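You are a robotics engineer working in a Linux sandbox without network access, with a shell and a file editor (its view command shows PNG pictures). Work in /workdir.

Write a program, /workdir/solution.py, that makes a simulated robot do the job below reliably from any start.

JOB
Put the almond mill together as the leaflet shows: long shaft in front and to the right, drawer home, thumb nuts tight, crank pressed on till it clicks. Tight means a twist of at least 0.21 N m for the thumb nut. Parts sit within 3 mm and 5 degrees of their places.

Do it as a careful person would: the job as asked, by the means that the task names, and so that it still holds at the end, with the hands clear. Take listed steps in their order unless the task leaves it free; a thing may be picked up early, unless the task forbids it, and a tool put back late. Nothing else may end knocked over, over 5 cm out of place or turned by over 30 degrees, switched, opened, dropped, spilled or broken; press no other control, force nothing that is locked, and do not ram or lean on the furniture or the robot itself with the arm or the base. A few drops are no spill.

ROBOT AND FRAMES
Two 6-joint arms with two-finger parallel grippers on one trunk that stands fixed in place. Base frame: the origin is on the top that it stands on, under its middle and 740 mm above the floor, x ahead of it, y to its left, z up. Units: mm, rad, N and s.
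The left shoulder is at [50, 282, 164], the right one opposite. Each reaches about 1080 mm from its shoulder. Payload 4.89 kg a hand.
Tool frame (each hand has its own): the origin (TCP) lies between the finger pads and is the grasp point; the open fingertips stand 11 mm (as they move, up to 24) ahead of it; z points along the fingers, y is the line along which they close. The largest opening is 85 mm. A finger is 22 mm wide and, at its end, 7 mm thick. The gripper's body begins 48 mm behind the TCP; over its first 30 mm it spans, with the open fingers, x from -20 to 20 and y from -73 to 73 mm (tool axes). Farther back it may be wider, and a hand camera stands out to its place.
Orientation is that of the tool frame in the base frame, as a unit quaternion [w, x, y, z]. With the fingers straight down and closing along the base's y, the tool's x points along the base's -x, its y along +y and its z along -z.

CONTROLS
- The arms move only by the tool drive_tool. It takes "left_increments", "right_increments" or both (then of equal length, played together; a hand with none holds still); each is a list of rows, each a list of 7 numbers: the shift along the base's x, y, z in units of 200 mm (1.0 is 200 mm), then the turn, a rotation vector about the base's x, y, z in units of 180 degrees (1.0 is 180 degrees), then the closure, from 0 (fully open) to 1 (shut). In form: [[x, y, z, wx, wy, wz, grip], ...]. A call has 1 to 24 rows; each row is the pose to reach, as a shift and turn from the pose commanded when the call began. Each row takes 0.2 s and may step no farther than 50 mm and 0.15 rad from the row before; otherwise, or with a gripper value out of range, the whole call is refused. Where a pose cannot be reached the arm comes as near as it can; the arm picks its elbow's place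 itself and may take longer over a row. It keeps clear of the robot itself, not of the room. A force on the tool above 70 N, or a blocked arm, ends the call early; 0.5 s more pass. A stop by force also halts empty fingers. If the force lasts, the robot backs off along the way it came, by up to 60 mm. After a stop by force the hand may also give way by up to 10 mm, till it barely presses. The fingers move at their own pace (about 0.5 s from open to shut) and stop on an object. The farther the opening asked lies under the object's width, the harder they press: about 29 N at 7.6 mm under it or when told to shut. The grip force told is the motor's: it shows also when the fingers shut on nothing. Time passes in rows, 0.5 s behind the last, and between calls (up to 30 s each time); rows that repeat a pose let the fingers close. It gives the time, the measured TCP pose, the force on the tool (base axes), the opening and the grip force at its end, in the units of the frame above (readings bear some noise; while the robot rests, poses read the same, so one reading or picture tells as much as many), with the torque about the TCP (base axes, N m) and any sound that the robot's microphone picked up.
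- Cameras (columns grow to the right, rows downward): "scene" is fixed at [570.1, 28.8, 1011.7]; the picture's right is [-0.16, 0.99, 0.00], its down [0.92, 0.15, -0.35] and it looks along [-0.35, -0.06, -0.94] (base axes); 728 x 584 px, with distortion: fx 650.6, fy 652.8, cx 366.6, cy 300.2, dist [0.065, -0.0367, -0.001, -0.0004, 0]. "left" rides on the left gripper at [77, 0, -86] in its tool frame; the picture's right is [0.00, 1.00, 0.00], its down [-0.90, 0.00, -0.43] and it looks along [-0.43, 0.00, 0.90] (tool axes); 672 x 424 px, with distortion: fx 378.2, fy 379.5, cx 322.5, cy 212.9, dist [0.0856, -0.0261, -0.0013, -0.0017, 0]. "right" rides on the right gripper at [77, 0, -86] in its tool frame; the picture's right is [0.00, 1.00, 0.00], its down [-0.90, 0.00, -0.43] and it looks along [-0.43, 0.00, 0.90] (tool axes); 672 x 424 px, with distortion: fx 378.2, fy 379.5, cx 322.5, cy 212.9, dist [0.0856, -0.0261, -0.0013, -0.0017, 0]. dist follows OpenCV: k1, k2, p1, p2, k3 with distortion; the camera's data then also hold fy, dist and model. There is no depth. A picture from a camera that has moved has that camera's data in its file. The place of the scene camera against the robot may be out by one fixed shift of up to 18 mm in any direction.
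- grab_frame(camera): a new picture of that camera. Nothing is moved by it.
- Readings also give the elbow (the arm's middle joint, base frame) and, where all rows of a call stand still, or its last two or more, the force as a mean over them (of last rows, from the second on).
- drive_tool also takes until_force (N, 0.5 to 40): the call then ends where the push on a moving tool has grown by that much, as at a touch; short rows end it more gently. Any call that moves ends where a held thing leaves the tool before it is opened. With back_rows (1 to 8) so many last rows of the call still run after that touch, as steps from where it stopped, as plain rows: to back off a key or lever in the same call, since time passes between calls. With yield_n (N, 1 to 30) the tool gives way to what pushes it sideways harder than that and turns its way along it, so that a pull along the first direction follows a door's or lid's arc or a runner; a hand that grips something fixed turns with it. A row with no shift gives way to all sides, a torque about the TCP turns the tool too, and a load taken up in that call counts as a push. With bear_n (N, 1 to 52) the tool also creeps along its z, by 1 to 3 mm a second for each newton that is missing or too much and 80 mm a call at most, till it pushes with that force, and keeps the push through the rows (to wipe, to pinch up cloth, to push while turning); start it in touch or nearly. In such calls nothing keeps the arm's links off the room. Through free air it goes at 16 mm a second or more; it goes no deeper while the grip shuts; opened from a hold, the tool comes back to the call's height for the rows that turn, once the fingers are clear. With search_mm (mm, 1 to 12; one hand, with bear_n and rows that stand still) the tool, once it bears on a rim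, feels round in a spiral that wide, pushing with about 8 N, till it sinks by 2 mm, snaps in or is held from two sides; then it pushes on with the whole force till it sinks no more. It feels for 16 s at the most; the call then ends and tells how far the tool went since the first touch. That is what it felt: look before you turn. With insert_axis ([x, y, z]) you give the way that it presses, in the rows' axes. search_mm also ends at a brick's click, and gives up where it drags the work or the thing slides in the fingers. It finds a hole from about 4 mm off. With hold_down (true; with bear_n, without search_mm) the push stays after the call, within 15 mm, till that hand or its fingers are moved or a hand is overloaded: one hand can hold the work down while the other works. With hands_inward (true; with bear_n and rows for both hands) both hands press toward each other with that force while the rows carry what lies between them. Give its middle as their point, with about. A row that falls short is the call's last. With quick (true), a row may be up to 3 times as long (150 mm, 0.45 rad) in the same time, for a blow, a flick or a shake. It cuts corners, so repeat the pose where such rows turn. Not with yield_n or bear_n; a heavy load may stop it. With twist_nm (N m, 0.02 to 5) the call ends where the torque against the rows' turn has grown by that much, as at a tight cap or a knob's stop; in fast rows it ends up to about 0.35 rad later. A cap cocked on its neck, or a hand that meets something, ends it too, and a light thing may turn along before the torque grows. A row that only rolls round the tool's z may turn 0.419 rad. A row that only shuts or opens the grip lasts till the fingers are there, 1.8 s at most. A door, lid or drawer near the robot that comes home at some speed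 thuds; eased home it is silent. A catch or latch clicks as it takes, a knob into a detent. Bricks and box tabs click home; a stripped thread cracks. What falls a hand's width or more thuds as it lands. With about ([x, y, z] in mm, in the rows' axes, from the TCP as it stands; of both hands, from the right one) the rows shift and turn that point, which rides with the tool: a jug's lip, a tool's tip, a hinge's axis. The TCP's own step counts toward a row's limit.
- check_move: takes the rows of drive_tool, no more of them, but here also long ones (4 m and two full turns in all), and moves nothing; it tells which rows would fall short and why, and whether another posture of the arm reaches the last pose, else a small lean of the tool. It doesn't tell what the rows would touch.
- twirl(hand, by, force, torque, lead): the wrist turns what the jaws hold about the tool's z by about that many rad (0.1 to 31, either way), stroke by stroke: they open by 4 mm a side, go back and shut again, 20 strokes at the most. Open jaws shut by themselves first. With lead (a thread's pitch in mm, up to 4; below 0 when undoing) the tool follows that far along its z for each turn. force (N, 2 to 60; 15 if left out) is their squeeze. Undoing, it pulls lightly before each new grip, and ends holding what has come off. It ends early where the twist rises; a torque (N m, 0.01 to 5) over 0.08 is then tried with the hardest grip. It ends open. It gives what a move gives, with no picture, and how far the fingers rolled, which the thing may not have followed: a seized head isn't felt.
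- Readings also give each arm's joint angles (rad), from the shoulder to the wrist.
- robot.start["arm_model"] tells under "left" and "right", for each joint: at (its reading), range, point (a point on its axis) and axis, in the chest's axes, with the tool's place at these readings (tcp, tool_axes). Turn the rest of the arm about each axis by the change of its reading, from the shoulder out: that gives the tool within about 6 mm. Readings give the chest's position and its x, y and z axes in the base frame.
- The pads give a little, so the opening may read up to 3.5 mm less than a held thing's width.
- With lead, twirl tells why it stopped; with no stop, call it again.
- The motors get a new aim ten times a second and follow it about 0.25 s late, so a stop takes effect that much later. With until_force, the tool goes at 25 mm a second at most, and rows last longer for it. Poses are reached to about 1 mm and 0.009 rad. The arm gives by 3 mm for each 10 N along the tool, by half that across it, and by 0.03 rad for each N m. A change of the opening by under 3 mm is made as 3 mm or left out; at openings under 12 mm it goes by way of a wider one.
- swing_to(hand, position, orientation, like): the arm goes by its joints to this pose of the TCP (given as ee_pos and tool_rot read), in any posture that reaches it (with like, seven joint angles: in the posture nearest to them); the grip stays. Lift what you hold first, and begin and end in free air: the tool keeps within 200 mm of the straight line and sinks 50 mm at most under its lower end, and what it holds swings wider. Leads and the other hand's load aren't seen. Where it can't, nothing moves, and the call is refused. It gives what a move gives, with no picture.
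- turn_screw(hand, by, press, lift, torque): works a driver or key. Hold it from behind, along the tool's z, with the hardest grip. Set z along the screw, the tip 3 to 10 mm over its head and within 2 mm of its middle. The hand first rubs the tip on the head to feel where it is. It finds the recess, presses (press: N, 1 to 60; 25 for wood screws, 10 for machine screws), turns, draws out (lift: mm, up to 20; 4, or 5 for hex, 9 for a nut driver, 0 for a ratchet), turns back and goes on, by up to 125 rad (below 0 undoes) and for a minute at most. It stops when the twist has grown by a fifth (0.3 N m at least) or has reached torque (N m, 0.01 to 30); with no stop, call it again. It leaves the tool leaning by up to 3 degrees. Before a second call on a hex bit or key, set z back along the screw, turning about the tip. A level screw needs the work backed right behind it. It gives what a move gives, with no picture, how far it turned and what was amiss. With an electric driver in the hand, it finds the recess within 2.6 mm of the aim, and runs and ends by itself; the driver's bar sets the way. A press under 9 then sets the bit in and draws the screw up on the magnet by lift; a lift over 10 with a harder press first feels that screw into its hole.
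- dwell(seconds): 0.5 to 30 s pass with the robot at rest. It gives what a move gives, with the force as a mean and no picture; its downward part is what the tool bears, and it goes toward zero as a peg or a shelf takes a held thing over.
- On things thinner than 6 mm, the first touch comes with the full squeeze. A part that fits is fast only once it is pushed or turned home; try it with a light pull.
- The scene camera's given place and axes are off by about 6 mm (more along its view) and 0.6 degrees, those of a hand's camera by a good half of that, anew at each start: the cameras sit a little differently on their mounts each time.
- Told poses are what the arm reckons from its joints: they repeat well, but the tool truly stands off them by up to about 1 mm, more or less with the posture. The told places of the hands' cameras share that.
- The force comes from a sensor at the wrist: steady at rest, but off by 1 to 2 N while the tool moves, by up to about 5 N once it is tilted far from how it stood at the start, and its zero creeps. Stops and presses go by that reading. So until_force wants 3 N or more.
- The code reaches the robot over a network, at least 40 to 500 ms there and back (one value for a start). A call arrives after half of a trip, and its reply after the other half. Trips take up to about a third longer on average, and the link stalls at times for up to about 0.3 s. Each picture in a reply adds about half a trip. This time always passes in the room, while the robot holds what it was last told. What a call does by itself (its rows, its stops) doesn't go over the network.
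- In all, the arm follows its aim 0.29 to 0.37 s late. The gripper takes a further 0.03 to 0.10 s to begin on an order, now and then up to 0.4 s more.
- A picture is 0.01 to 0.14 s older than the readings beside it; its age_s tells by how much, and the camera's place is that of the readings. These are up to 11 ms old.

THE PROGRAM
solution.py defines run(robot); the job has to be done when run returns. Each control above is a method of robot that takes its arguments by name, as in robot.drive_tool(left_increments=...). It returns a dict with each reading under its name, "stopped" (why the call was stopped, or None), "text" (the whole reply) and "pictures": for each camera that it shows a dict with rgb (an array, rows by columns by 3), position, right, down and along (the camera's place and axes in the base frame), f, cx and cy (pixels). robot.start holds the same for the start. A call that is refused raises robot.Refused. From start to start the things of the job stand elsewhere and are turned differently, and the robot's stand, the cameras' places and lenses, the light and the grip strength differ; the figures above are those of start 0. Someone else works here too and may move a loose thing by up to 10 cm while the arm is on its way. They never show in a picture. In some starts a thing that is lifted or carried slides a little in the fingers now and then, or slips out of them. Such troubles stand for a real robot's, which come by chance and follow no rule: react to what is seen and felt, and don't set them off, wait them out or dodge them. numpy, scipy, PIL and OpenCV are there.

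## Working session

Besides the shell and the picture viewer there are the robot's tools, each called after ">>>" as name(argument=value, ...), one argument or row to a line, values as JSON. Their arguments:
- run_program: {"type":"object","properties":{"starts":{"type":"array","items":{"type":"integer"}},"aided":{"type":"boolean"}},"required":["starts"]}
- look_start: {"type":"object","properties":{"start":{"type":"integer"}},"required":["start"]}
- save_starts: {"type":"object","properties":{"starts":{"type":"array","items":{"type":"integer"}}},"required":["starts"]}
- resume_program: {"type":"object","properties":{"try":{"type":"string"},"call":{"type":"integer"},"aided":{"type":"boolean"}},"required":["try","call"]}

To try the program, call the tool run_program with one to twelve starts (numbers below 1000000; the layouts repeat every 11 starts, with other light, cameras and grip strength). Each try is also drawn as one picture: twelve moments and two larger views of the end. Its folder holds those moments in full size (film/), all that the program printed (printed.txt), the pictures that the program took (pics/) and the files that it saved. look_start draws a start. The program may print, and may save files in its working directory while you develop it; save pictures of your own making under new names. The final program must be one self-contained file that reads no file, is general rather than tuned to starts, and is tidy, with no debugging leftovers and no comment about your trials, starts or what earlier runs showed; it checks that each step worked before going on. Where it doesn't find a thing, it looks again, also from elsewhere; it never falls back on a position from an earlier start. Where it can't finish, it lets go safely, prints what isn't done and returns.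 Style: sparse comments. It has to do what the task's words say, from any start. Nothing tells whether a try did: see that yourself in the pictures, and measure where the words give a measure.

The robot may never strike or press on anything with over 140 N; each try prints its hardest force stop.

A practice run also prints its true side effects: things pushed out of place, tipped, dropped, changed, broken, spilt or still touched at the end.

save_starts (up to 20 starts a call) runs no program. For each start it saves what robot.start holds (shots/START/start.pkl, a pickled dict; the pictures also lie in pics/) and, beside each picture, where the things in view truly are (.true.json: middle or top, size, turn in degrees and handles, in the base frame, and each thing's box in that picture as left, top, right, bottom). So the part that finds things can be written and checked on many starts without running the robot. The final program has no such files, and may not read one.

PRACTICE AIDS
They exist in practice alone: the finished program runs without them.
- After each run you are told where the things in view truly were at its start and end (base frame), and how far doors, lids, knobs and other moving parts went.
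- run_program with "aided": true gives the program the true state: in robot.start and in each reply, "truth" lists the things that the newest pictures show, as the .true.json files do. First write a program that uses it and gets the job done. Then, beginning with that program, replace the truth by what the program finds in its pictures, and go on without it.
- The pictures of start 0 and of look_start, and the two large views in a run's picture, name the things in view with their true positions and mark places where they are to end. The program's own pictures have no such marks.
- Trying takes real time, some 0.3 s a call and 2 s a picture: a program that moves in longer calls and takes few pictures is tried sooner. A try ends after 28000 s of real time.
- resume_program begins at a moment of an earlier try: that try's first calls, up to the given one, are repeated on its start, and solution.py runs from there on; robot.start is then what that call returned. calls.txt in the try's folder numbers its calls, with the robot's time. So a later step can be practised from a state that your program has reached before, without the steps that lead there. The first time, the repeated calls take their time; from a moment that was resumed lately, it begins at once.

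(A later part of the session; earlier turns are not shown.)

```bash
cd /workdir; cat src/c_arm.py src/d_vision.py
```

```text
# ---------------------------------------------------------------- the arms

INWARD = {'left': -1, 'right': 1}
JOINT_LOW = np.array([-2.96, -1.65, 0.04, -1.15, -2.96, -3.05])
JOINT_HIGH = np.array([2.96, 1.95, 2.86, 4.76, 2.96, 3.05])
UPPER_ARM, FOREARM, SIDE_STEP, WRIST, HAND = 425.0, 392.0, 134.0, 100.0, 242.0
OPEN = 85.0
DOWN = turn(PI * Y)
CAMERA = frame((77, 0, -86), Y, (-0.903, 0, -0.43), (-0.43, 0, 0.903))


def shoulder(hand):
    return np.array([60.0, -420.0 * INWARD[hand], 164.0])


def links(hand, joints):
    """For rows of six joint angles: the arm's links as (from, to, radius), and the tool poses."""
    s, q = INWARD[hand], np.atleast_2d(joints)[:, :, None]
    ahead = np.cos(q[:, 0]) * X + s * np.sin(q[:, 0]) * Y
    side = s * np.cross(Z, ahead)
    base = shoulder(hand) + 0 * ahead
    elbow = base + UPPER_ARM * (np.sin(q[:, 1]) * ahead + np.cos(q[:, 1]) * Z)
    fore = q[:, 1] + q[:, 2]
    wrist1 = elbow + FOREARM * (np.sin(fore) * ahead + np.cos(fore) * Z) + 7 * side
    wrist2 = wrist1 + (SIDE_STEP - 7) * side
    pitch = fore - q[:, 3]
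    neck = np.cos(pitch) * ahead - np.sin(pitch) * Z
    wrist3 = wrist2 + WRIST * neck
    z = np.cos(q[:, 4]) * side - np.sin(q[:, 4]) * (np.sin(pitch) * ahead + np.cos(pitch) * Z)
    x = -np.cos(q[:, 5]) * neck - s * np.sin(q[:, 5]) * np.cross(z, neck)
    tools = np.tile(np.eye(4), (len(q), 1, 1))
    tools[:, :3] = np.stack([x, np.cross(z, x), z, wrist3 + HAND * z], -1)
    return [(base - 164 * Z, base - 140 * Z, 76), (base - 140 * Z, base + 20 * Z, 64), (base, base + 152 * side, 62),
            (base + 138 * side, elbow + 138 * side, 46), (elbow, elbow + 152 * side, 62), (elbow + 7 * side, wrist1, 42),
            (wrist1 - 20 * side, wrist2, 43), (wrist2 - 20 * neck, wrist3, 43), (wrist3 - 20 * z, wrist3 + 135 * z, 42)], tools


def tool_at(hand, joints):
    return links(hand, joints)[1][0]


def arm_shape(hand, joints):
    rods = []
    for k, (a, b, radius) in enumerate(links(hand, joints)[0]):
        end = 0.8 * radius * unit(b[0] - a[0])
        rods.append(Rod('robot', a[0] - end * (k > 1), b[0] + end * (0 < k < 8), radius - 1))
    return Shape(rods)


def reach(hand, tool):
    """The joint angles for a tool pose, elbow up and wrist unflipped; None if out of range."""
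    s, z = INWARD[hand], tool[:3, 2]
    w = tool[:3, 3] - HAND * z - shoulder(hand)
    square = w[0] ** 2 + w[1] ** 2 - SIDE_STEP ** 2
    if square < 50 ** 2:
        return None
    out = np.sqrt(square)
    pan = (np.arctan2(w[1], w[0]) - np.arctan2(s * SIDE_STEP, out) + PI) % (2 * PI) - PI
    c, n = np.cos(pan), np.sin(pan)
    bend = np.arccos(np.clip(s * (c * z[1] - n * z[0]), -1, 1))
    pitch = np.arctan2(-c * z[0] - n * z[1], -z[2])
    neck = np.array([c * np.cos(pitch), n * np.cos(pitch), -np.sin(pitch)])
    u, v = out - WRIST * np.cos(pitch), w[2] + WRIST * np.sin(pitch)
    cosine = (u * u + v * v - UPPER_ARM ** 2 - FOREARM ** 2) / (2 * UPPER_ARM * FOREARM)
    if abs(cosine) > 1:
        return None
    elbow = np.arccos(cosine)
    lift = np.arctan2(u, v) - np.arctan2(FOREARM * np.sin(elbow), UPPER_ARM + FOREARM * cosine)
    roll = s * np.arctan2(tool[:3, 1] @ neck, -tool[:3, 0] @ neck)
    q = np.array([s * pan, lift, elbow, (lift + elbow - pitch - JOINT_LOW[3]) % (2 * PI) + JOINT_LOW[3], bend, roll])
    return q if within_range(q) else None


def within_range(q):
    return np.all(q > JOINT_LOW + 0.03) and np.all(q < JOINT_HIGH - 0.03) and 0.3 < q[4] < PI - 0.3


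def fingertip(width):
    """How far the fingertips stand ahead of the TCP; they advance as they close."""
    return 11.3 + 0.94 * (np.sqrt(57.15 ** 2 - (width / 2 - 5) ** 2) - 43.1)


def pads(width):
    tip = fingertip(width)
    face = ((11, tip - 37.3), (11, tip - 3.2), (8, tip))
    return [Hull('robot', [(k * x, s * (width / 2 + y), z) for k in (-1, 1) for x, z in face for y in (0, 6.4)]) for s in (-1, 1)]


OPEN_PADS = Shape(pads(OPEN + 0.8), step=2)


class Gripper:
    """The fingers, their linkage and the camera at one opening, in the tool frame."""
    made = {}

    def __init__(self, width):
        tip, half = fingertip(width), width / 2
        solids = pads(width)
        for s in (-1, 1):
            def profile(*points):
                return [(s * (half + y), tip + z) for y, z in points]
            knuckle = (s * (62 + 0.08 * width), -62 - 0.3 * width)
            solids += [slab('robot', (-7.6, 7.6), profile((6, -7), (11, -7), (12.8, -12), (12.8, -37), (1, -37))),
                       slab('robot', (-7.6, 7.6), profile((1, -37), (14, -37), (26, -47), (1, -52))),
                       slab('robot', (-13.5, 13.5), profile((22, -45), (28, -46), (32, -52)) + [knuckle, (s * 30, -90)]),
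                       slab('robot', (-19.5, 19.5), profile((2, -41), (13, -41), (15, -48)) + [(s * 19, -82), (s * 6, -82)])]
        self.fingers = Shape(solids)
        self.whole = Shape(solids + [
            Rod('robot', -142 * Z, -68 * Z, 38), box('robot', (-20, 20), (-38, 38), (-70, -52)),
            box('robot', (-62, -30), (-22, 22), (-150, -112)), Rod('robot', (35, 0, -140), (80, 0, -100), 8),
            Hull('robot', apply(CAMERA, np.array(list(product((-14, 14), (-14, 14), (-27, 2))), float)))])
        self.points = self.whole.skin(10)

    @classmethod
    def at(cls, width):
        key = int(round(min(max(width, 0), OPEN)))
        if key not in cls.made:
            cls.made[key] = cls(float(key))
        return cls.made[key]


def link_distance(link, points):
    a, b, radius = link
    d = (b - a)[:, None]
    share = np.clip(((points - a[:, None]) * d).sum(-1) / (d * d).sum(-1), 0, 1)
    return norm(points - a[:, None] - share[..., None] * d, axis=-1) - radius


def link_balls(chain):
    points, radii = [], []
    for a, b, radius in chain:
        n = int(norm(b[0] - a[0]) / radius) + 2
        points.append(a[:, None] + np.linspace(0, 1, n)[:, None] * (b - a)[:, None])
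        radii += [radius] * n
    return np.concatenate(points, 1), np.array(radii)


# ---------------------------------------------------------------- vision

CELL = 3.0
AREA = ((-60, 420), (-400, 400))


def ramp(value, low, high):
    return np.clip((value - low) / (high - low), 0, 1)


def lookup(image, pixels, how=cv2.INTER_LINEAR, border=cv2.BORDER_CONSTANT):
    pixels = pixels.astype(np.float32)
    return cv2.remap(image, pixels[..., 0], pixels[..., 1], how, borderMode=border)


class View:
    """One picture, its camera, and the parts of the robot that may block it."""

    def __init__(self, picture, blockers, mount=np.eye(4)):
        self.rgb = np.asarray(picture['rgb'])
        self.focal = np.array([picture['f'], picture.get('fy', picture['f'])])
        self.centre = np.array([picture['cx'], picture['cy']])
        self.lens = np.array(picture.get('dist', np.zeros(5)), float)
        self.told = frame(picture['position'], picture['right'], picture['down'], picture['along'])
        self.camera = self.told @ mount
        self.blockers = [(s, pose) for s, pose in blockers if s.distance(apply(inv(pose), self.told[None, :3, 3]))[0] > 10]
        self.smooth = cv2.GaussianBlur(self.rgb.astype(np.float32), (0, 0), 0.7)
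        g = np.log(self.smooth + 20)
        self.tones = np.dstack([g.mean(2), 2 * (g[..., 0] - g[..., 2]), 2 * (g[..., 0] - g[..., 1])])
        self.stuff = None

    def pixel(self, points):
        """Pixels of points given in the camera's frame."""
        xy = np.clip(points[..., :2] / np.maximum(points[..., 2:], 1), -2, 2)
        x, y = xy[..., 0], xy[..., 1]
        r = np.minimum(x * x + y * y, 2)
        k1, k2, p1, p2, k3 = self.lens
        d = 1 + r * (k1 + r * (k2 + r * k3))
        bent = [x * d + 2 * p1 * x * y + p2 * (r + 2 * x * x), y * d + p1 * (r + 2 * y * y) + 2 * p2 * x * y]
        return np.stack(bent, -1) * self.focal + self.centre

    def project(self, points):
        return self.pixel(apply(inv(self.camera), points))

    def inside(self, pixels):
        return np.all((pixels > 3) & (pixels < np.array(self.rgb.shape[1::-1]) - 4), axis=-1)

    def cover(self, things):
        """A mask of the pixels that these things cover."""
        mask = np.zeros(self.rgb.shape[:2], np.uint8)
        for shape, pose in things:
            corners = apply(inv(self.camera) @ pose, shape.corners)
            pixels, first = self.pixel(corners).round().astype(np.int32), 0
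            for solid in shape.solids:
                own = slice(first, first + len(solid.corners))
                ahead, first = pixels[own][corners[own, 2] > 15], own.stop
                if len(ahead) > 2:
                    cv2.fillConvexPoly(mask, cv2.convexHull(ahead), 1)
        return mask

    def unblocked(self, things):
        return 1 - cv2.dilate(self.cover(self.blockers + things), np.ones((3, 3), np.uint8)).astype(np.float32)

    def stuffs(self):
        """How much each pixel looks like each material, judged against the colour of the table."""
        if self.stuff is None:
            g = np.log(self.smooth + 6)
            spots = self.project(np.array(list(product(range(-20, 360, 8), range(-400, 400, 8), [0])), float))
            u, v = spots[self.inside(spots)].astype(int).T
            table = g[v, u][self.unblocked([])[v, u] > 0]
            table = table if len(table) > 20 else g.reshape(-1, 3)
            blue = table[:, 2] - table[:, 0]
            g = g - np.median(table[blue >= np.percentile(blue, 65)], axis=0)
            light, warm, yellow = g.mean(2), g[..., 0] - g[..., 2], g[..., 1] - g[..., 2]
            grain = np.sqrt(cv2.GaussianBlur((light - cv2.GaussianBlur(light, (0, 0), 2)) ** 2, (0, 0), 2.5))
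            red = ramp(warm - 2 * np.maximum(yellow, 0.12), 0.05, 0.25)
            grey = ramp(warm, 0.04, 0.12) * ramp(warm, 0.5, 0.35)
            self.stuff = {'red': red,
                          'wood': ramp(yellow, 0.24, 0.36) * ramp(yellow, 0.95, 0.7) * (1 - red),
                          'brass': ramp(yellow, 0.55, 0.8),
                          'steel': grey * ramp(light, -1.3, -0.8),
                          'stone': grey * ramp(grain, 0.03, 0.055),
                          'black': ramp(warm, 0.5, 0.35) * ramp(light, -0.45, -0.8),
                          'paper': ramp(warm, 0.1, 0.2) * ramp(yellow, 0.35, 0.25) * ramp(light, -0.7, -0.3)}
        return self.stuff

    def edges_near(self, pixels, normals, span):
        """Offset along each normal, and strength, of the likeliest edge within span pixels."""
        steps = np.arange(-span - 1, span + 1.01, 0.5)
        line = pixels[:, None] + steps[:, None] * normals[:, None]
        along = normals[:, None, ::-1] * (1, -1)
        profile = np.mean([lookup(self.tones, line + k * along, cv2.INTER_CUBIC, cv2.BORDER_REPLICATE)
                           for k in (-1.5, 0, 1.5)], axis=0)
        slope = norm(profile[:, 2:] - profile[:, :-2], axis=2)
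        before, here, after, steps = slope[:, :-2], slope[:, 1:-1], slope[:, 2:], steps[2:-2]
        peak = (here >= before) & (here > after)
        best = np.arange(len(pixels)), np.argmax(peak * np.sqrt(here) * np.exp(-(steps / span) ** 2), axis=1)
        fine = 0.25 * (before - after)[best] / np.minimum((before - 2 * here + after)[best], -1e-6)
        return (steps[best[1]] + fine) * peak[best], (here * peak)[best]

    def snap(self, pixels, normals, weight, span):
        """The shift of up to span pixels that lays an outline best on the picture's edges."""
        shifts = np.array(list(product(np.arange(-span, span + 1), repeat=2)))
        some = slice(None, None, len(pixels) // 150 + 1)
        spots, normals = pixels[some, None] + shifts, normals[some, None]
        slope = norm(lookup(self.tones, spots + normals) - lookup(self.tones, spots - normals), axis=2)
        score = weight[some] @ (slope / (slope + 0.15))
        return shifts[np.argmax(score * np.exp(-0.1 * (shifts ** 2).sum(1) / span ** 2))]

    def match(self, shape, camera, pose, others, span):
        """Pairs the visible outline of a shape with edges: points, normals, pixels found, weights."""
        eye = apply(inv(pose), camera[:3, 3])
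        points, along = shape.outline(eye)
        seen = inv(camera) @ pose
        keep = self.inside(self.pixel(apply(seen, points))) & (apply(seen, points)[:, 2] > 20)
        points, along = points[keep], along[keep]
        keep = ~shape.hides(eye, points)
        for other, where in others:
            T = inv(where) @ pose
            keep[keep] = ~other.hides(apply(T, eye), apply(T, points[keep]), slack=-1.0)
        points, along = points[keep], along[keep]
        if len(points) < 8:
            return None
        pixels = self.pixel(apply(seen, points))
        tangents = self.pixel(apply(seen, points + 0.1 * along)) - pixels
        normals = unit(tangents)[:, ::-1] * (-1, 1)
        length = norm(tangents, axis=1)
        weight = ramp(length, 0, 0.5 * length.max())
        if span > 4:
            pixels = pixels + self.snap(pixels, normals, weight, span)
        offset, strength = self.edges_near(pixels, normals, min(span, 4))
        return points, normals, pixels + offset[:, None] * normals, weight * ramp(strength, 0.015, 0.1)


def align(sights, spread, spans=(9, 5, 3, 2), start=None):
    """Fits parameters x, each within about its spread of 0, so that shapes lie on the pictures' edges.

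    A sight is (view, shape, poses, others), where poses(x) gives the poses of camera and shape.
    Returns x and, for each sight, how many outline points are in view and how many lie on an edge.
    """
    spread = np.array(spread, float)
    x = np.zeros(len(spread)) if start is None else np.array(start, float)
    for span in spans:
        found = [view.match(shape, *poses(x), others, span) for view, shape, poses, others in sights]
        if not any(found):
            return x, np.zeros((len(sights), 2))

        def misses(x):
            out = []
            for (view, _, poses, _), m in zip(sights, found):
                if m:
                    camera, pose = poses(x)
                    out.append(((view.pixel(apply(inv(camera) @ pose, m[0])) - m[2]) * m[1]).sum(1))
            return np.concatenate(out)

        weight = np.concatenate([m[3] * min(1, 80 / len(m[3])) for m in found if m])
        miss = misses(x)
        slope = np.array([(misses(x + 1e-3 * step) - miss) * 1e3 for step in np.diag(spread)]).T
        change = np.zeros(len(x))
        for _ in range(10):
            w = weight / (1 + ((miss + slope @ change) / (0.25 * span)) ** 2)
            change = -np.linalg.solve(slope.T @ (slope * w[:, None]) + np.eye(len(x)), slope.T @ (w * miss) + x / spread)
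        x = x + change * spread
    close = np.abs(miss + slope @ change) < 1.0
    counts, at = [], 0
    for m in found:
        n = len(m[3]) if m else 0
        counts.append((n, (close[at:at + n] * ramp(m[3], 0, 0.4)).sum() if m else 0))
        at += n
    return x, np.array(counts, float)


RESTING = (15, 15, 0.01, 1e-4, 1e-4, 0.3)


def fit(shape, guess, views, things, spread=RESTING, spans=(9, 5, 3, 2), axes=np.eye(4)):
    """Refines a pose, with its spread given along the axes of some frame.

    Returns the pose and the share of its visible outline that lies on edges.
    """
    about = axes.copy()
    about[:3, 3] = apply(guess, shape.middle)
    rest = inv(about) @ guess
    sights = [(v, shape, lambda x, v=v: (v.camera, about @ nudge(x) @ rest), v.blockers + things) for v in views]
    x, counts = align(sights, spread, spans)
    return about @ nudge(x) @ rest, counts[:, 1].sum() / (counts[:, 0].sum() + 8)


def colour_search(kind, views, things, area, count):
    """The likeliest resting poses of a thing by its colours alone, with their scores."""
    cell = CELL * (3 if kind.shape.radius > 200 else 1)
    pad = int((norm(kind.shape.corners[:, :2], axis=1).max() + 20) / cell) + 1
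    xs, ys = (np.arange(low - pad * cell, high + pad * cell, cell) for low, high in area)
    grid = np.stack(np.meshgrid(xs, ys, [0], indexing='ij'), -1)[:, :, 0]
    masks = [v.unblocked(things) for v in views]
    stacks = [np.dstack([m * v.stuffs()[s] for s in kind.faces] + [m]) for v, m in zip(views, masks)]
    planes = {}

    def plane(height):
        level = round((height + kind.height) / (2 * cell))
        if level not in planes:
            total = sum(lookup(s, v.project(grid + level * 2 * cell * Z)) for v, s in zip(views, stacks))
            planes[level] = np.moveaxis(total[..., :-1] / (total[..., -1:] + 0.3), -1, 0).copy()
        return planes[level]

    def mean(points, channel, yaw):
        total = 0
        for x, y, z in apply(turn(yaw * Z), points):
            i, j = pad + round(x / cell), pad + round(y / cell)
            total = total + plane(z)[channel, i:i + len(xs) - 2 * pad, j:j + len(ys) - 2 * pad]
        return total / len(points)

    def rate(yaw):
        main, *others = (mean(points, channel, yaw) for channel, points in enumerate(kind.faces.values()))
        around = mean(np.c_[kind.around, np.full(len(kind.around), -kind.height)], 0, yaw)
        return (main - 0.6 * around) * (0.4 + 0.6 * others[0] if others else 1)

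    yaws = np.arange(0, max(kind.period - 0.01, 0.01), PI / 24)
    score = np.array([rate(yaw) for yaw in yaws])
    peaks = np.argwhere((score == maximum_filter(score, 5, mode=('wrap', 'nearest', 'nearest'))) & (score > 0.1))
    peaks = sorted(map(tuple, peaks), key=lambda p: -score[p])[:count]
    return [(shift((xs[pad + i], ys[pad + j], kind.height)) @ turn(yaws[k] * Z), score[k, i, j]) for k, i, j in peaks]


def search(kind, views, things, area=AREA):
    """The best resting pose of a thing in these views, with its colour score and its edge support."""
    best = None, 0, 0
    for guess, colour in colour_search(kind, views, things, area, 5):
        if colour > 0.7 * best[1]:
            pose, support = fit(kind.shape, guess, views, things)
            if colour * support > best[1] * best[2]:
                best = pose, colour, support
    return best


def search_mill(views):
    """The mill is too tall and hollow for a view from above: its silhouette is laid on the red pixels."""
    kind = KINDS['mill']
    gains = [(2 * v.stuffs()['red'] - 1) * v.unblocked([]) for v in views]

    def gain(pose):
        return sum(cv2.sumElems(g * v.cover([(kind.shape, pose)]))[0] for v, g in zip(views, gains))

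    def climb(pose, sizes):
        best = gain(pose)
        for size in sizes:
            for step in np.diag([size, size, 0, 0, 0, size / 80])[[0, 1, 5]]:
                for move in (nudge(step), nudge(-step)):
                    while (score := gain(pose @ move)) > best:
                        pose, best = pose @ move, score
        return best, pose

    middles = [shift(apply(pose, kind.shape.middle)) for pose, _ in colour_search(kind, views, [], AREA, 1)]
    rough = [climb(m @ turn(k * PI / 6 * Z) @ shift(-kind.shape.middle), (12,)) for m in middles for k in range(12)]
    fits = [fit(kind.shape, climb(pose, (8, 4, 2))[1], views, []) for _, pose in sorted(rough, key=lambda r: -r[0])[:3]]
    return max(fits, key=lambda f: f[1], default=(None, 0))


def search_leaflet(mill, views):
    """The leaflet stands behind the mill and faces the same way."""
    area = [(c - 200, c + 200) for c in apply(mill, 280 * Y)[:2]]
    found = colour_search(KINDS['leaflet'], views, [(KINDS['mill'].shape, mill)], area, 20)
    return next((pose for pose, score in found if score > 0.4 and gap(pose, mill)[1] < 0.5), None)


def long_end(roller, views, things):
    """A roller's pose turned so that its longer shaft lies along x, and the support for a long shaft there."""
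    ends = [roller, roller @ turn(PI * Z)]
    support = [fit(LONG_END, pose, views, things, (1, 1, 0.5, 1e-4, 1e-4, 0.02), (3, 2))[1] for pose in ends]
    return ends[int(np.argmax(support))], max(support)


def calibrate(views, tool, mill):
    """A hand camera's true mount and the mill's pose, from pictures of the mill; tool is the pose at the last one."""
    def poses(view):
        return lambda x: (view.told @ nudge(x[:6]), mill @ nudge(x[6:]))

    sights = [(view, KINDS['mill'].shape, poses(view), view.blockers) for view in views]
    spread = (2.5, 2.5, 5, 0.006, 0.006, 0.006, 10, 10, 0.1, 1e-4, 1e-4, 0.1)
    x = align(sights, spread, (20, 12, 8, 6, 4, 3, 2, 2))[0]
    mount, last = nudge(x[:6]), views[-1]
    offset = align([(last, OPEN_PADS, lambda d: (last.told @ shift(d) @ mount, tool), [])], (1, 1, 1), (8, 5, 3, 2))[0]
    return shift(offset) @ mount, mill @ nudge(x[6:])
```

```bash
cd /workdir; cat src/e_motion.py src/f_plan.py
```

```text
# ---------------------------------------------------------------- moving

ROOM = np.array([[-280.0, -590.0, 0.0], [570.0, 590.0, 1500.0]])
LEVERS = np.array([500.0, 500.0, 420.0, 260.0, 260.0, 100.0])
MARGIN, LINK_MARGIN, ARM_MARGIN = 14.0, 6.0, 27.0
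ROW_MM, ROW_RAD, ROWS = 40.0, 0.12, 24


class NoWay(Failed):
    """The arm cannot get there; it has not moved."""


class Slipped(Failed):
    """The part is no longer in the hand."""


def between(a, b, step):
    return np.linspace(a, b, int(np.abs(b - a) @ LEVERS / step) + 2)


def carried(width, part=None, hold=None):
    """Points on the gripper and its load, in the tool frame."""
    points = Gripper.at(width).points
    return np.r_[points, apply(hold, KINDS[part].points)] if part else points


class Space:
    """What one arm has to keep clear of: the room, the things, itself and the idle arm."""

    def __init__(self, side, things, idle_joints):
        self.side = side
        self.idle, tools = links(next(s for s in INWARD if s != side), idle_joints)
        self.things = things + [(Gripper.at(OPEN).whole, tools[0])]

    def clearance(self, joints, points, more=()):
        """For each row of joint angles, how near the arm and these points of the tool come to anything."""
        chain, tools = links(self.side, joints)
        balls, radii = link_balls(chain[3:])
        tips = points @ tools[:, :3, :3].transpose(0, 2, 1) + tools[:, None, :3, 3]
        spots, sizes = np.concatenate([balls, tips], 1), np.r_[radii + LINK_MARGIN, np.zeros(len(points))]
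        room = np.minimum(spots - ROOM[0], ROOM[1] - spots).min(2)
        for shape, pose in [*self.things, *more]:
            local = apply(inv(pose), spots)
            near = np.maximum(shape.low - local, local - shape.high).max(2) < sizes + 2 * MARGIN
            if near.any():
                room[near] = np.minimum(room[near], shape.distance(local[near]))
        wrist, wrist_radii = link_balls(chain[6:])
        hand, load = np.split(tips[:, ::4], [len(Gripper.at(OPEN).points) // 4], 1)
        arms = [(link_distance(link, balls) - radii).min(1) for link in self.idle]
        arms += [(link_distance(link, wrist) - wrist_radii).min(1) for link in chain[:3]]
        arms += [link_distance(link, hand).min(1) for link in chain[:6] + self.idle]
        arms += [link_distance(link, load).min(1, initial=np.inf) + ARM_MARGIN - 4 for link in chain[:6] + self.idle]
        return np.minimum((room - sizes).min(1), np.min(arms, 0) - ARM_MARGIN)

    def room(self, tools, points, more=()):
        """The least clearance over these tool poses; -inf where one is out of reach or the wrist would wind round."""
        joints = [reach(self.side, tool) for tool in tools]
        if any(q is None for q in joints) or np.ptp(joints, axis=0).max() > 1.5:
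            return -np.inf
        return self.clearance(np.array(joints), points, more).min()


class Hand:
    """One arm: its readings, its camera's mount, and the part it holds with that part's pose in the tool frame."""

    def __init__(self, side):
        self.side, self.closure, self.mount = side, 0.0, np.eye(4)
        self.part = self.hold = None

    def read(self, reply):
        self.tool = shift(reply[self.side + '_ee_pos'])
        self.tool[:3, :3] = Rotation.from_quat(np.roll(reply[self.side + '_tool_rot'], -1)).as_matrix()
        self.joints = np.delete(np.array(reply[self.side + '_joint angles'], float), 2)
        self.width = float(reply[self.side + '_gripper_width'])
        self.force = np.array(reply[self.side + '_contact_force'], float)
        self.torque = np.array(reply[self.side + '_wrist_torque'], float)

    def body(self, own_view=False):
        gripper = Gripper.at(self.width)
        return [(arm_shape(self.side, self.joints), np.eye(4)), (gripper.fingers if own_view else gripper.whole, self.tool)]


class Cell:
    """The robot among the things it knows of."""

    def __init__(self, robot):
        self.robot, self.poses = robot, {}
        self.hands = [Hand(side) for side in INWARD]
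        self.unseen = [(Shape([box('unseen', (250, 700), (-350, 350), (0, 270))]), np.eye(4))]
        self.note(robot.start)

    def note(self, reply):
        for hand in self.hands:
            hand.read(reply)
            if hand.part:
                self.poses[hand.part] = hand.tool @ hand.hold
        return reply

    def other(self, hand):
        return self.hands[hand is self.hands[0]]

    def things(self, *but):
        return [(KINDS[name].shape, pose) for name, pose in self.poses.items() if name not in but]

    def space(self, hand, *but):
        return Space(hand.side, self.things(hand.part, *but) + self.unseen + POST, self.other(hand).joints)

    def view(self, hand=None):
        """A new picture from a hand's camera, or from the scene camera."""
        camera = hand.side if hand else 'scene'
        blockers = POST + [part for h in self.hands for part in h.body(h is hand)]
        return View(self.robot.grab_frame(camera=camera)['pictures'][camera], blockers, hand.mount if hand else np.eye(4))

    def drive(self, hand, poses, **options):
        """Takes the tool through these poses; returns why it was stopped, or None."""
        for first in range(0, len(poses), ROWS):
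            rows = [[*((pose[:3, 3] - hand.tool[:3, 3]) / 200).tolist(), *(rotvec(pose @ inv(hand.tool)) / PI).tolist(),
                     hand.closure] for pose in poses[first:first + ROWS]]
            self.reply = self.note(self.robot.drive_tool(**{hand.side + '_increments': rows}, **options))
            if hand.part and hand.width < 1.0:
                raise Slipped(f'the {hand.part} slipped out of the hand')
            if self.reply['stopped']:
                return self.reply['stopped']
        return None

    def line(self, hand, goal, step=20.0, **options):
        far, angle = gap(hand.tool, goal)
        count = int(max(far / step, angle / ROW_RAD * ROW_MM / max(step, 20))) + 1
        return self.drive(hand, [blend(hand.tool, goal, (k + 1) / count) for k in range(count)], **options)

    def grip(self, hand, width):
        hand.closure = float(np.clip(1 - width / OPEN, 0, 1))
        self.drive(hand, [hand.tool] * 2)

    def route(self, hand, goal):
        """Joint angles through which the arm gets to the goal's with room to spare: two trees grow till they meet."""
        space, points = self.space(hand), carried(hand.width, hand.part, hand.hold)
        ends = np.array([hand.joints, goal])
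        at_ends, end_tools = space.clearance(ends, points), links(hand.side, ends)[1]

        def free(joints):
            away = norm(links(hand.side, joints)[1][:, None, :3, 3] - end_tools[:, :3, 3], axis=2)
            need = np.minimum((at_ends - 1 + 0.05 * np.maximum(away - 25, 0)).min(1), MARGIN)
            return space.clearance(joints, points) >= need

        def targets():
            yield goal
            for height, tool in product(range(30, 240, 30), end_tools):
                yield reach(hand.side, shift(height * Z) @ tool)
            rng = np.random.default_rng(0)
            for scatter in np.linspace(60, 300, 250):
                tool = tool_at(hand.side, ends[0] + np.clip(rng.uniform(-0.3, 1.3), 0, 1) * (goal - ends[0]))
                offset = scatter * rng.uniform(0.2, 1) * (0.6 * rng.normal(size=3) + 0.5 * Z)
                yield reach(hand.side, shift(offset) @ tool @ turn(rng.normal(size=3) * scatter / 1000))

        def grow(paths, target):
            path = min(paths, key=lambda p: norm((p[-1] - target) * LEVERS))
            way = between(path[-1], target, 12)
            blocked = np.flatnonzero(~free(way))
            if not len(blocked):
                paths.append(path + [target])
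                return paths[-1]
            if blocked[0] > 3:
                paths.append(path + [way[blocked[0] - 3]])
            return None

        trees = [[[end]] for end in ends]
        for target in targets():
            there, back = (grow(tree, target) for tree in trees) if target is not None else (None, None)
            if there and back:
                path, corners = there + back[-2::-1], [ends[0]]
                while len(path) > 1:
                    k = next(k for k in range(len(path) - 1, 0, -1) if k == 1 or free(between(path[0], path[k], 12)).all())
                    path = path[k:]
                    corners.append(path[0])
                return corners
        raise NoWay(f'the {hand.side} arm has no free way')

    def travel(self, hand, goal):
        joints = reach(hand.side, goal)
        if joints is None:
            raise NoWay(f'the {hand.side} arm cannot reach that far')
        corners, poses = self.route(hand, joints), []
        for a, b in zip(corners, corners[1:]):
            tools = links(hand.side, between(a, b, 3))[1]
            effort = np.cumsum([0] + [np.max(np.divide(gap(A, B), (ROW_MM, ROW_RAD))) for A, B in zip(tools, tools[1:])])
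            paces = np.r_[0.4, np.ones(int(effort[-1])), 0.4]
            poses += [tools[k] for k in np.searchsorted(effort, np.cumsum(paces) / paces.sum() * effort[-1] - 1e-9)]
        first, last = hand.tool[:3, 3] - tool_at(hand.side, corners[0])[:3, 3], goal[:3, 3] - poses[-1][:3, 3]
        poses = [shift(offset) @ pose for offset, pose in zip(np.linspace(first, last, len(poses)), poses)]
        stopped = self.drive(hand, poses)
        if stopped or gap(hand.tool, goal)[0] > 8:
            raise Failed(f'the {hand.side} arm was held up: {stopped}')


# ---------------------------------------------------------------- grasps and seats

class Grasp:
    """A pinch about a point of a part, from above but tilted about the closing line; the tips go depth past the point."""

    def __init__(self, point, closing, tilt, width, depth, cost=0.0):
        z = apply(turn(tilt * closing), -Z)
        self.tool = frame(point + (depth - fingertip(width)) * z, np.cross(closing, z), closing, z)
        self.width, self.tilt, self.cost = width, tilt, cost + 3 * abs(tilt)


def tilts(most, step=10):
    return np.radians(np.arange(-most, most + 1, step))


def yaws(count):
    return [turn(2 * PI * k / count * Z) for k in range(count)]


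class Step:
    """How a part goes in: its grasps, its seats in the mill's frame, the offsets by which it comes there,
    how far each finger opens there, and further grasps that only serve to move it on the table."""

    def __init__(self, grasps, seats, way, play, spare=()):
        self.grasps, self.seats, self.way, self.play, self.spare = grasps, seats, np.array(way, float), play, list(spare)


def both(axis):
    return axis, -axis


def drawer_step():
    front = [Grasp(np.array([x, -50.1, 41.4]), c, t, 3.4, 14) for x in (-20, 20) for c in both(Y) for t in tilts(15, 5)]
    walls = [Grasp(s * half * axis + 41.4 * Z, c, t, 3.4, 14) for axis, half, s in ((X, 39, -1), (X, 39, 1), (Y, 50.1, 1))
             for c in both(axis) for t in tilts(45, 15)]
    return Step(front, [shift((0, 0.4, FLOOR))], [(0, -8, 130), (0, -8, 0)], 5, walls)


def roller_step(y, count):
    return Step([Grasp(0 * X, c, t, 49.8, -9) for c in both(X) for t in tilts(70)],
                [shift((0, y, SHAFT_Z)) @ yaw @ turn(t * X) for yaw in yaws(count) for t in tilts(60, 20)], [48 * Z], 3)


def hopper_step():
    return Step([Grasp(49 * Z, c, t, 56.2, 8) for c in both(X) for t in tilts(40)],
                [shift(WALL_TOP * Z) @ yaw for yaw in yaws(2)], [34 * Z], 7,
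                [Grasp(s * 43.5 * Y + 49 * Z, c, t, 3, 4) for s in (-1, 1) for c in both(Y) for t in tilts(30, 15)])


def nut_step(x):
    return Step([Grasp(12.5 * Z, yaw[:3, 0], t, 27.6, 3) for yaw in yaws(12) for t in tilts(45, 15)],
                [shift((x, 0, WALL_TOP + PLATE + THREAD)) @ yaw for yaw in yaws(12)], [25 * Z], 5)


def crank_step():
    hub = [Grasp((13 - 11 / np.cos(t) - 6.5 * abs(np.tan(t))) * X, c, t, 18, 4) for c in both(Y) for t in tilts(40)]
    arm = [Grasp(np.array([18.1, 32, 0]), c, t, 5, 3) for c in both(X) for t in tilts(45, 15)]
    handle = [Grasp(np.array([42, 60.3, 0]), c, t, 16.6, 3, 1) for c in both(Y) for t in tilts(45, 15)]
    return Step(hub, [shift((88, -SLOT_Y, SHAFT_Z)) @ turn(t * X) for t in tilts(90, 15)], [28 * X], 3.5, arm + handle)


def lid_step():
    return Step([Grasp(27 * Z, yaw[:3, 0], t, 18.4, 6) for yaw in yaws(12) for t in tilts(60, 15)],
                [shift((WALL_TOP + HOPPER_HEIGHT - 6) * Z) @ yaw for yaw in yaws(2)], [22 * Z], 7)


THREAD = 7.0
STEPS = {'drawer': drawer_step(), 'long roller': roller_step(-SLOT_Y, 1), 'short roller': roller_step(SLOT_Y, 2),
         'hopper': hopper_step(), 'first nut': nut_step(-STUD_X), 'second nut': nut_step(STUD_X),
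         'crank': crank_step(), 'lid': lid_step()}
BACK_OFF, LIFT, SPREAD, AMPLE, SCANT = 60.0, 20.0, 14.0, 5.0, 1.0


def backed(tool):
    return [tool @ shift(-d * Z) for d in np.linspace(0, BACK_OFF, 4)]


def room_to_pick(space, name, grasp, pose):
    tool = pose @ grasp.tool
    room = space.room(backed(tool), carried(grasp.width + SPREAD), [(KINDS[name].shape, pose)])
    if room > SCANT:
        room = min(room, space.room([tool], carried(grasp.width)),
                   space.room([shift(LIFT * Z) @ tool], carried(grasp.width, name, inv(grasp.tool))))
    return min(room, AMPLE)


def room_to_seat(space, name, grasp, mill, seat):
    step, tool = STEPS[name], mill @ seat @ grasp.tool
    points = carried(grasp.width + 2 * step.play)
    room = space.room([tool], points)
    if room > SCANT:
        way = [mill @ shift(offset) @ seat @ grasp.tool for offset in step.way] + [tool]
        room = space.room([blend(a, b, share) for a, b in zip(way, way[1:]) for share in (0, 0.35, 0.7)] + backed(tool), points)
    return min(room, AMPLE)
```

```bash
cd /workdir; cat src/g_job.py dev/harness.py dev/exp1.py dev/exp_crank.py dev/build.py
```

```text
# ---------------------------------------------------------------- the job

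SURVEY = (((330, 190, 410), (170, 60, 0)), ((300, 200, 410), (240, 220, 0)))
PARKED = (330, 310, 330)


def mirrored(point, hand):
    return np.array(point, float) * (1, -INWARD[hand.side], 1)


class Job(Cell):

    def vantages(self, hand, target, distance, leans, slant=PI / 3):
        """Tool poses in free air from which the hand's camera sees the target, the nearest first."""
        space, found = self.space(hand), []
        screens = POST + self.other(hand).body()
        for lean, bearing in product(np.radians(leans), yaws(12)):
            eye = target + distance * apply(bearing @ turn(lean * Y), Z)
            if any(shape.hides(apply(inv(pose), eye), apply(inv(pose), target[None]), -15)[0] for shape, pose in screens):
                continue
            for roll in yaws(8):
                tool = aim(eye, target, apply(bearing @ roll, X)) @ inv(CAMERA)
                joints = reach(hand.side, tool) if -tool[2, 2] > np.cos(slant) else None
                if joints is not None and space.clearance(joints, carried(hand.width))[0] > MARGIN + 4:
                    found.append((norm((joints - hand.joints) * LEVERS), tool))
        return [tool for _, tool in sorted(found, key=lambda f: f[0])]

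    def tour(self, hand, tools, count):
        """Pictures from some of these poses, as unlike each other as may be."""
        tools, visited = list(tools), []
        while tools and len(visited) < count:
            tools.sort(key=lambda tool: -min([gap(tool, v)[1] for v in visited] + [1.6]))
            try:
                self.travel(hand, tools.pop(0))
            except NoWay:
                continue
            visited.append(hand.tool)
            yield self.view(hand)

    def parked(self, hand):
        return shift(mirrored(PARKED, hand)) @ DOWN

    def park(self, hand):
        if gap(hand.tool, self.parked(hand))[0] > 20:
            self.travel(hand, self.parked(hand))

    def survey(self):
        shots = []
        for eye, target in SURVEY:
            for hand in self.hands:
                self.travel(hand, aim(mirrored(eye, hand), mirrored(target, hand), -X) @ inv(CAMERA))
            shots += [(hand, self.view(hand)) for hand in self.hands]
        views = [view for _, view in shots]
        mill, support = search_mill(views)
        self.poses['mill'] = mill
        self.poses['leaflet'] = search_leaflet(mill, views + [self.view()])
        self.unseen = []
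        for hand in self.hands:
            self.park(self.other(hand))
            own = [view for h, view in shots if h is hand]
            close = list(self.tour(hand, self.vantages(hand, apply(mill, 70 * Z), 250, (15, 25), 0.3), 3))
            hand.mount, self.poses['mill'] = calibrate(own + close, hand.tool, self.poses['mill'])
            print('mount', hand.mount[:3, 3], 'mill', self.poses['mill'][:3, 3])
            for view in own + close:
                view.camera = view.told @ hand.mount
        for name in ('drawer', 'short roller', 'short roller', 'hopper', 'lid', 'roller rest', 'crank', 'first nut', 'second nut'):
            pose, colour, support = search(KINDS[name], views, self.things())
            if name == 'short roller':
                turned, long = long_end(pose, views, self.things())
                if 'short roller' in self.poses or long > 0.3 and 'long roller' not in self.poses:
                    name, pose = 'long roller', turned
            self.poses[name] = pose
            print(name, pose[:3, 3], round(np.degrees(rotvec(pose)[2])), round(colour, 2), round(support, 2))

    def plan(self, name):
        """The hand, grasp and seat that leave the most room."""
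        step, best = STEPS[name], (-np.inf, None)
        for hand in self.hands:
            idle = self.other(hand)
            obstacles = self.things(name) + POST + [(arm_shape(idle.side, reach(idle.side, self.parked(idle))), np.eye(4))]
            far = norm(self.poses[name][:2, 3] - shoulder(hand.side)[:2]) / 150
            for grasp in sorted(step.grasps, key=lambda g: g.cost):
                if 2 * AMPLE - grasp.cost - far <= best[0]:
                    break
                picking = min(room_to_pick(hand.side, name, grasp, self.poses[name], obstacles), AMPLE)
                for seat in step.seats:
                    if picking < 0.3 or picking + AMPLE - grasp.cost - far <= best[0]:
                        break
                    seating = min(room_to_seat(hand.side, name, grasp, self.poses['mill'], seat, obstacles), AMPLE)
                    score = picking + seating - grasp.cost - far - 4 * norm(rotvec(seat @ grasp.tool)[:0]) - 3 * abs(np.arccos(np.clip(-(seat @ grasp.tool)[2, 2], -1, 1)) - abs(grasp.tilt))
                    if seating > 0.3 and score > best[0]:
                        best = score, (hand, grasp, seat)
        print('plan', name, best[0], best[1] and (best[1][0].side, best[1][1].tilt))
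        return best[1]

    def pick(self, hand, name, grasp):
        self.park(self.other(hand))
        self.grip(hand, grasp.width + 16)
        self.travel(hand, backed(self.poses[name] @ grasp.tool)[-1])
        pose, support = fit(KINDS[name].shape, self.poses[name], [self.view(hand)], self.things(name), (10, 10, 1, 1e-4, 1e-4, 0.2))
        print('close look', name, (pose - self.poses[name])[:3, 3], np.degrees(gap(pose, self.poses[name])[1]), support)
        self.poses[name] = pose
        goal = pose @ grasp.tool
        self.line(hand, goal @ shift(-35 * Z))
        self.line(hand, goal, 4, until_force=8)
        print('at', (inv(goal) @ hand.tool)[:3, 3], hand.force)
        self.grip(hand, 0)
        print('width', hand.width, hand.force)
        hand.part, hand.hold = name, inv(grasp.tool)
        self.line(hand, shift(LIFT * Z) @ hand.tool, 8)
        print('lifted', hand.width, hand.force)

    def aim_at(self, hand, seat):
        """Measures the held part and the mill in one picture; returns the mill's pose."""
        view, name = self.view(hand), hand.part
        held, support = fit(KINDS[name].shape, self.poses[name], [view], self.things(name), (3, 0.7, 2, 0.01, 0.05, 0.02), (9, 5, 3, 2, 2), hand.tool)
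        D = inv(hand.tool) @ held @ inv(hand.hold)
        print('held', (inv(hand.tool) @ held - hand.hold)[:3, 3], np.degrees(rotvec(D)), round(support, 2))
        self.poses[name], hand.hold = held, inv(hand.tool) @ held
        mill, support = fit(KINDS['mill'].shape, self.poses['mill'], [view], self.things('mill'), (2, 2, 1, 0.003, 0.003, 0.006), (6, 3, 2, 2))
        print('mill', (mill - self.poses['mill'])[:3, 3], np.degrees(rotvec(inv(self.poses['mill']) @ mill)), round(support, 2))
        return mill

    def hover(self, hand, seat):
        step = STEPS[hand.part]
        self.travel(hand, self.poses['mill'] @ shift(step.way[0]) @ seat @ inv(hand.hold))
        for _ in range(2):
            mill = self.aim_at(hand, seat)
            self.line(hand, mill @ shift(step.way[0]) @ seat @ inv(hand.hold))
        return mill
import sys,pickle,os; sys.path.insert(0,'/workdir/dev')
import numpy as np
np.set_printoptions(precision=2,suppress=True,linewidth=170)
import prog
from prog import *
class Spy:
    """counts calls, keeps pictures"""
    def __init__(s,robot,n=0): s.r=robot; s.n=n; s.start=robot.start; s.Refused=robot.Refused; s.last=robot.start; s.shots=[]
    def __getattr__(s,k):
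        f=getattr(s.r,k)
        def g(**a):
            s.n+=1; r=f(**a)
            if k=='grab_frame': s.shots.append((a['camera'],r['pictures'][a['camera']],{k:v for k,v in s.last.items() if k!='pictures'},s.n))
            elif 'left_ee_pos' in r: s.last=r
            if r.get('stopped'): print(f'  [{s.n}] {k} stopped:',r['stopped'])
            return r
        return g
def save(job,tag):
    pickle.dump(dict(n=job.robot.n,poses=job.poses,unseen=job.unseen,extra={k:v for k,v in job.__dict__.items() if k in('seated',)},hands=[h.__dict__ for h in job.hands]),open(f'state_{tag}.pkl','wb')); print('== state',tag,'call',job.robot.n)
def load(robot,run,tag):
    import glob
    d=pickle.load(open(glob.glob(f'/workdir/runs/{run}*/state_{tag}.pkl')[0],'rb'))
    job=Job(Spy(robot,d['n'])); job.poses=d['poses']; job.unseen=d['unseen']; job.__dict__.update(d['extra'])
    for h,x in zip(job.hands,d['hands']): h.__dict__.update(x)
    job.note(robot.start); return job
def finish(job): pickle.dump(job.robot.shots,open('log.pkl','wb'))
import sys; sys.path.insert(0,'/workdir/dev')
from harness import *
def put(job,name):
    hand,grasp,seat=job.plan(name); step=STEPS[name]
    job.pick(hand,name,grasp)
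    mill=job.hover(hand,seat)
    at=lambda o: mill@shift(o)@seat@inv(hand.hold)
    def rep(t): print(t,(inv(mill@seat)@hand.tool@hand.hold)[:3,3],'F',mill[:3,:3].T@hand.force,'w',hand.width)
    rep('hover')
    if name=='drawer':
        job.line(hand,at((0,-10,3)),5,until_force=6); rep('down'); job.view(hand)
        job.line(hand,at((0,-10,-3)),1,until_force=4); rep('floor')
        job.line(hand,shift(0.7*Z)@hand.tool); rep('eased')
        job.line(hand,shift(14*mill[:3,1])@hand.tool,1,until_force=5); rep('home')
    else:
        job.line(hand,at(4*Z),2,until_force=6); rep('down'); job.view(hand)
        job.line(hand,at(-3*Z),1,until_force=5); rep('seat')
    job.view(hand)
    hand.part=None; job.poses[name]=mill@seat
    job.grip(hand,grasp.width+2*step.play); rep('open')
    job.line(hand,hand.tool@shift(-BACK_OFF*Z),10); job.view(hand)
    save(job,name.replace(' ','_'))
def run(robot):
    job=load(robot,'011_start8','survey')
    try:
        for name in ('drawer','long roller','short roller','hopper'): put(job,name)
    finally: finish(job)
import sys; sys.path.insert(0,'/workdir/dev')
from harness import *
def run(robot):
    job=load(robot,'013_start8','touch'); job.robot.n=134
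    try:
        hand=job.hands[0]; mill,seat=job.seated['mill'],job.seated['seat']; hand.part=None; job.poses['second nut']=mill@seat
        hand.closure=0.5
        job.line(hand,shift(60*Z)@hand.tool)
        tt=np.radians(20); grasp=Grasp((2.5-11*(1/np.cos(tt)-1)-6.5*np.tan(tt))*X,Y,tt,18,4); seat=shift((88,-SLOT_Y,SHAFT_Z))@turn(-0.39*X)
        job.pick(hand,'crank',grasp)
        mill=job.hover(hand,seat)
        v=job.view(hand)
        R,e=fit(KINDS['long roller'].shape,job.poses['long roller'],[v],job.things('long roller'),(1.5,1,.3,1e-4,.003,.006),(4,3,2),mill); print('roller',(inv(mill)@R)[:3,3],e)
        job.seated=dict(mill=mill,seat=seat); save(job,'crankhover')
        at=lambda o: mill@shift(o)@seat@inv(hand.hold)
        def rep(t): print(t,(inv(mill)@hand.tool@hand.hold)[:3,3],'F',mill[:3,:3].T@hand.force,'T',mill[:3,:3].T@hand.torque,'w',hand.width,job.reply['text'].split('1.215]')[-1][:200].replace('\n',' '))
        job.line(hand,at(18*X),2,until_force=6); rep('near'); job.view(hand)
        for k in range(24):
            job.drive(hand,[shift(-1.5*mill[:3,0])@hand.tool]); rep(k)
            if k%4==3: job.view(hand)
            if norm(hand.force)>32: break
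        job.view(hand); job.view()
    finally: finish(job)
import glob,sys
src=''.join(open(f).read() for f in sorted(glob.glob('/workdir/src/*.py')))
open('/workdir/dev/prog.py','w').write(src.rstrip('\n')+'\n')
```

```bash
cd /workdir; cat dev/mock.py dev/data.py dev/mont.py; cat /tmp/p.py; cat solution.py; ls start0/pics pics shots/0 shots/0/pics
```

```text
import sys; sys.path.insert(0,'/workdir/dev')
from data import *
class Mock:
    Refused=RuntimeError
    def __init__(s,start):
        s.start=pickle.load(open(f'/workdir/shots/{start}/start.pkl','rb')); s.r={k:v for k,v in s.start.items() if k not in('pictures','truth')}; s.r['stopped']=None; s.rows=0; s.calls=0
    def drive_tool(s,**a):
        s.calls+=1
        for h in INWARD:
            rows=a.get(h+'_increments')
            if not rows: continue
            assert len(rows)<=24
            T0=tool_of(s.r,h); P=T0
            for r in rows:
                T=turn(np.array(r[3:6])*PI)@T0; T[:3,3]=T0[:3,3]+200*np.array(r[:3]); d,an=gap(P,T); assert d<=50 and an<=.15,(d,an); P=T; s.rows+=1
            q=reach(h,P); s.r=dict(s.r); s.r[h+'_ee_pos']=P[:3,3]; s.r[h+'_tool_rot']=np.roll(Rotation.from_matrix(P[:3,:3]).as_quat(),1); s.r[h+'_joint angles']=np.insert(q,2,0); s.r[h+'_gripper_width']=max(85*(1-rows[-1][6]),3)
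        return s.r
MILLS=pickle.load(open('/workdir/dev/mills.pkl','rb'))
def world(s):
    T=truth(s); T['first nut']=T.pop('nut 1'); T['second nut']=T.pop('nut 2'); T['mill']=MILLS[s%11]; return T
_w=world
def world(s):
    T=_w(s)
    if 'leaflet' not in T: T['leaflet']=shift((-172,0,0))@turn(PI/2*Z)
    return T
import sys; sys.path.insert(0,'/workdir/dev')
import json,pickle,glob,numpy as np
from prog import *
def truth(layout):
    T={}; nuts=[]
    rows={}
    for s in range(layout%11,20,11):
        for t in json.load(open(f'/workdir/shots/{s}/pics/000_scene.true.json'))['things']:
            if t['name']=='thumb nut':
                if t['centre'] not in nuts: nuts.append(t['centre'])
            else: rows[t['name']]=(t['centre'][0],t['centre'][1],t['yaw'])
    L=layout%11
    extra={0:{'roller rest':(71,227,62),'leaflet':(-166,-61,88)},1:{'roller rest':(237,-138,-102)},3:{'roller rest':(103,225,80)},5:{'mill crank':(78,-304,8)},6:{'roller rest':(229,-191,-94)},9:{'roller rest':(269,-234,-98)}}
    rows.update(extra.get(L,{}))
    def at(n,dyaw=0,off=(0,0),z=0,yaw=None):
        x,y,a=rows[n]; return shift((x,y,z))@turn(np.radians((a if yaw is None else yaw)+dyaw)*Z)@shift((*off,0))
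    ry=rows['roller rest'][2]
    T={'drawer':at('flour drawer',0,(0,10)),'long roller':at('long shaft roller',0,(-23,0),30,ry),'short roller':at('short shaft roller',0,(0,0),30,ry),'roller rest':at('roller rest'),
       'hopper':at('mill hopper'),'lid':at('hopper lid'),'crank':at('mill crank',-90,(-29.7,-30),9),'nut 1':shift((*nuts[0][:2],0)),'nut 2':shift((*nuts[1][:2],0))}
    if 'leaflet' in rows: T['leaflet']=at('leaflet')
    return T
def tool_of(r,h):
    w,x,y,z=r[h+'_tool_rot']; T=shift(r[h+'_ee_pos']); T[:3,:3]=Rotation.from_quat([x,y,z,w]).as_matrix(); return T
def blockers(r):
    out=list(POST)
    for h in INWARD:
        ch,_=links(h,np.delete(r[h+'_joint angles'],2))
        out+=[(Shape([Rod('robot',a[0]-.7*rad*unit(b[0]-a[0])*(i>1),b[0]+.7*rad*unit(b[0]-a[0])*(0<i<8),rad-2) for i,(a,b,rad) in enumerate(ch)]),np.eye(4)),(Gripper.at(r[h+"_gripper_width"]).fingers,tool_of(r,h))]
    return out
def err(k,A,B):
    d=norm((apply(A,k.shape.middle)-apply(B,k.shape.middle))[:2]); a=rotvec(inv(A)@B)[2]
    a=0 if k.period==0 else (a+k.period/2)%k.period-k.period/2
    return d,np.degrees(a)
from PIL import Image
def overlay(v,items,scale=2,crop=None):
    im=cv2.resize(v.rgb,None,fx=scale,fy=scale,interpolation=cv2.INTER_CUBIC)
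    for i,(S,T) in enumerate(items):
        m=v.match(S,v.camera,T,[b for b in v.blockers+items[:i]+items[i+1:] if b[0] is not S],2)
        if m:
            for u in v.project(apply(T,m[0])): cv2.circle(im,(int((u[0]+.5)*scale*16-8),int((u[1]+.5)*scale*16-8)),12,(0,255,0),-1,cv2.LINE_AA,4)
    im=Image.fromarray(im); return im.crop([c*scale for c in crop]) if crop else im
import sys,glob,os
from PIL import Image, ImageDraw
def mont(files,out,cols=2,crop=None,scale=1):
    ims=[Image.open(f).convert('RGB') if isinstance(f,str) else f for f in files]
    if crop: ims=[i.crop(crop) for i in ims]
    if scale!=1: ims=[i.resize((int(i.width*scale),int(i.height*scale)),Image.LANCZOS) for i in ims]
    w=max(i.width for i in ims); h=max(i.height for i in ims)
    W=Image.new('RGB',(w*cols,h*((len(ims)+cols-1)//cols)))
    for k,(i,f) in enumerate(zip(ims,files)):
        if isinstance(f,str): ImageDraw.Draw(i).text((3,3),os.path.basename(f),fill=(255,255,0))
        W.paste(i,((k%cols)*w,(k//cols)*h))
    W.save(out)
if __name__=='__main__':
    run=sys.argv[1]; fs=sorted(f for f in glob.glob(f'/workdir/runs/{run}*/pics/*.png') if not os.path.basename(f).startswith('000'))
    idx=eval(sys.argv[2]); kw=eval(sys.argv[3]) if len(sys.argv)>3 else {}
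    mont([fs[i] for i in idx],kw.pop('out','/tmp/a.png'),**kw); print(len(fs))
import sys; sys.path.insert(0,'/workdir/dev')
from mock import *
import prog,time
for s in range(11):
    W=world(s); mill=W['mill']; out=[]; t=time.time()
    for name,step in STEPS.items():
        obs=[(KINDS[n].shape,p) for n,p in W.items() if n!=name]+POST
        o=name[:2]+':'; direct=-9; anyp=-9; anys=-9
        for side in INWARD:
            idle=[h for h in INWARD if h!=side][0]
            sp=Space(side,obs,reach(idle,shift((330,-310*INWARD[idle],330))@DOWN))
            for g in step.grasps+step.spare:
                rp=room_to_pick(sp,name,g,W[name]); anyp=max(anyp,rp)
                if g in step.spare or (rp<=max(direct,SCANT) and anys>2): continue
                for seat in step.seats:
                    rs=room_to_seat(sp,name,g,mill,seat); anys=max(anys,rs); direct=max(direct,min(rs,rp))
                    if direct>=rp and anys>2: break
        out.append(f'{name[:2]} '+(f'{direct:.1f}' if direct>SCANT else f'NO pick {anyp:.1f} seat {anys:.1f}'))
        W[name]=mill@step.seats[0 if 'roller' not in name else 3]
        if 'nut' in name: W[name]=shift(-7*Z)@W[name]
    print(s,' | '.join(out),round(time.time()-t,1),flush=True)
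import sys; sys.path.insert(0,'/workdir/dev')
from harness import *
def run(robot):
    job=Job(Spy(robot)); job.unseen=[]
    for h in job.hands: job.park(h)
    rng=np.random.default_rng(1); out=[]
    for h in job.hands: job.grip(h,40)
    while len(out)<500:
        hand=job.hands[rng.integers(2)]
        p=np.array([rng.uniform(-30,220),rng.uniform(-330,330),rng.uniform(15,120)])
        T=shift(p)@turn(np.r_[rng.normal(size=2)*.4,0])@turn(rng.uniform(-PI,PI)*Z)@DOWN
        q=reach(hand.side,T); q1=reach(hand.side,shift((120,0,100))@T)
        if q is None or q1 is None: continue
        obs=POST+job.other(hand).body(); pts=carried(40)
        if clearance(hand.side,q,pts,obs)[0]>15: continue
        Q=np.r_[np.linspace(hand.joints,q1,9)[1:],np.linspace(q1,q,17)[1:]]
        if clearance(hand.side,Q[:9],pts,obs).min()<30: continue
        tools=links(hand.side,Q)[1]
        rows=[[*((P[:3,3]-hand.tool[:3,3])/200).tolist(),*(rotvec(P@inv(hand.tool))/PI).tolist(),hand.closure] for P in tools]
        try: t=robot.check_move(**{hand.side+'_increments':rows})['text']
        except robot.Refused as e: t='REF '+str(e)
        out.append((hand.side,Q,t,job.other(hand).joints))
        if len(out)<4: print(t)
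    pickle.dump(out,open('checks.pkl','wb'))
pics:

shots/0:
pics
start.pkl

shots/0/pics:
000_left.json
000_left.png
000_left.true.json
000_right.json
000_right.png
000_right.true.json
000_scene.json
000_scene.png
000_scene.true.json

start0/pics:
000_left.json
000_left.png
000_right.json
000_right.png
000_scene.json
000_scene.png
```

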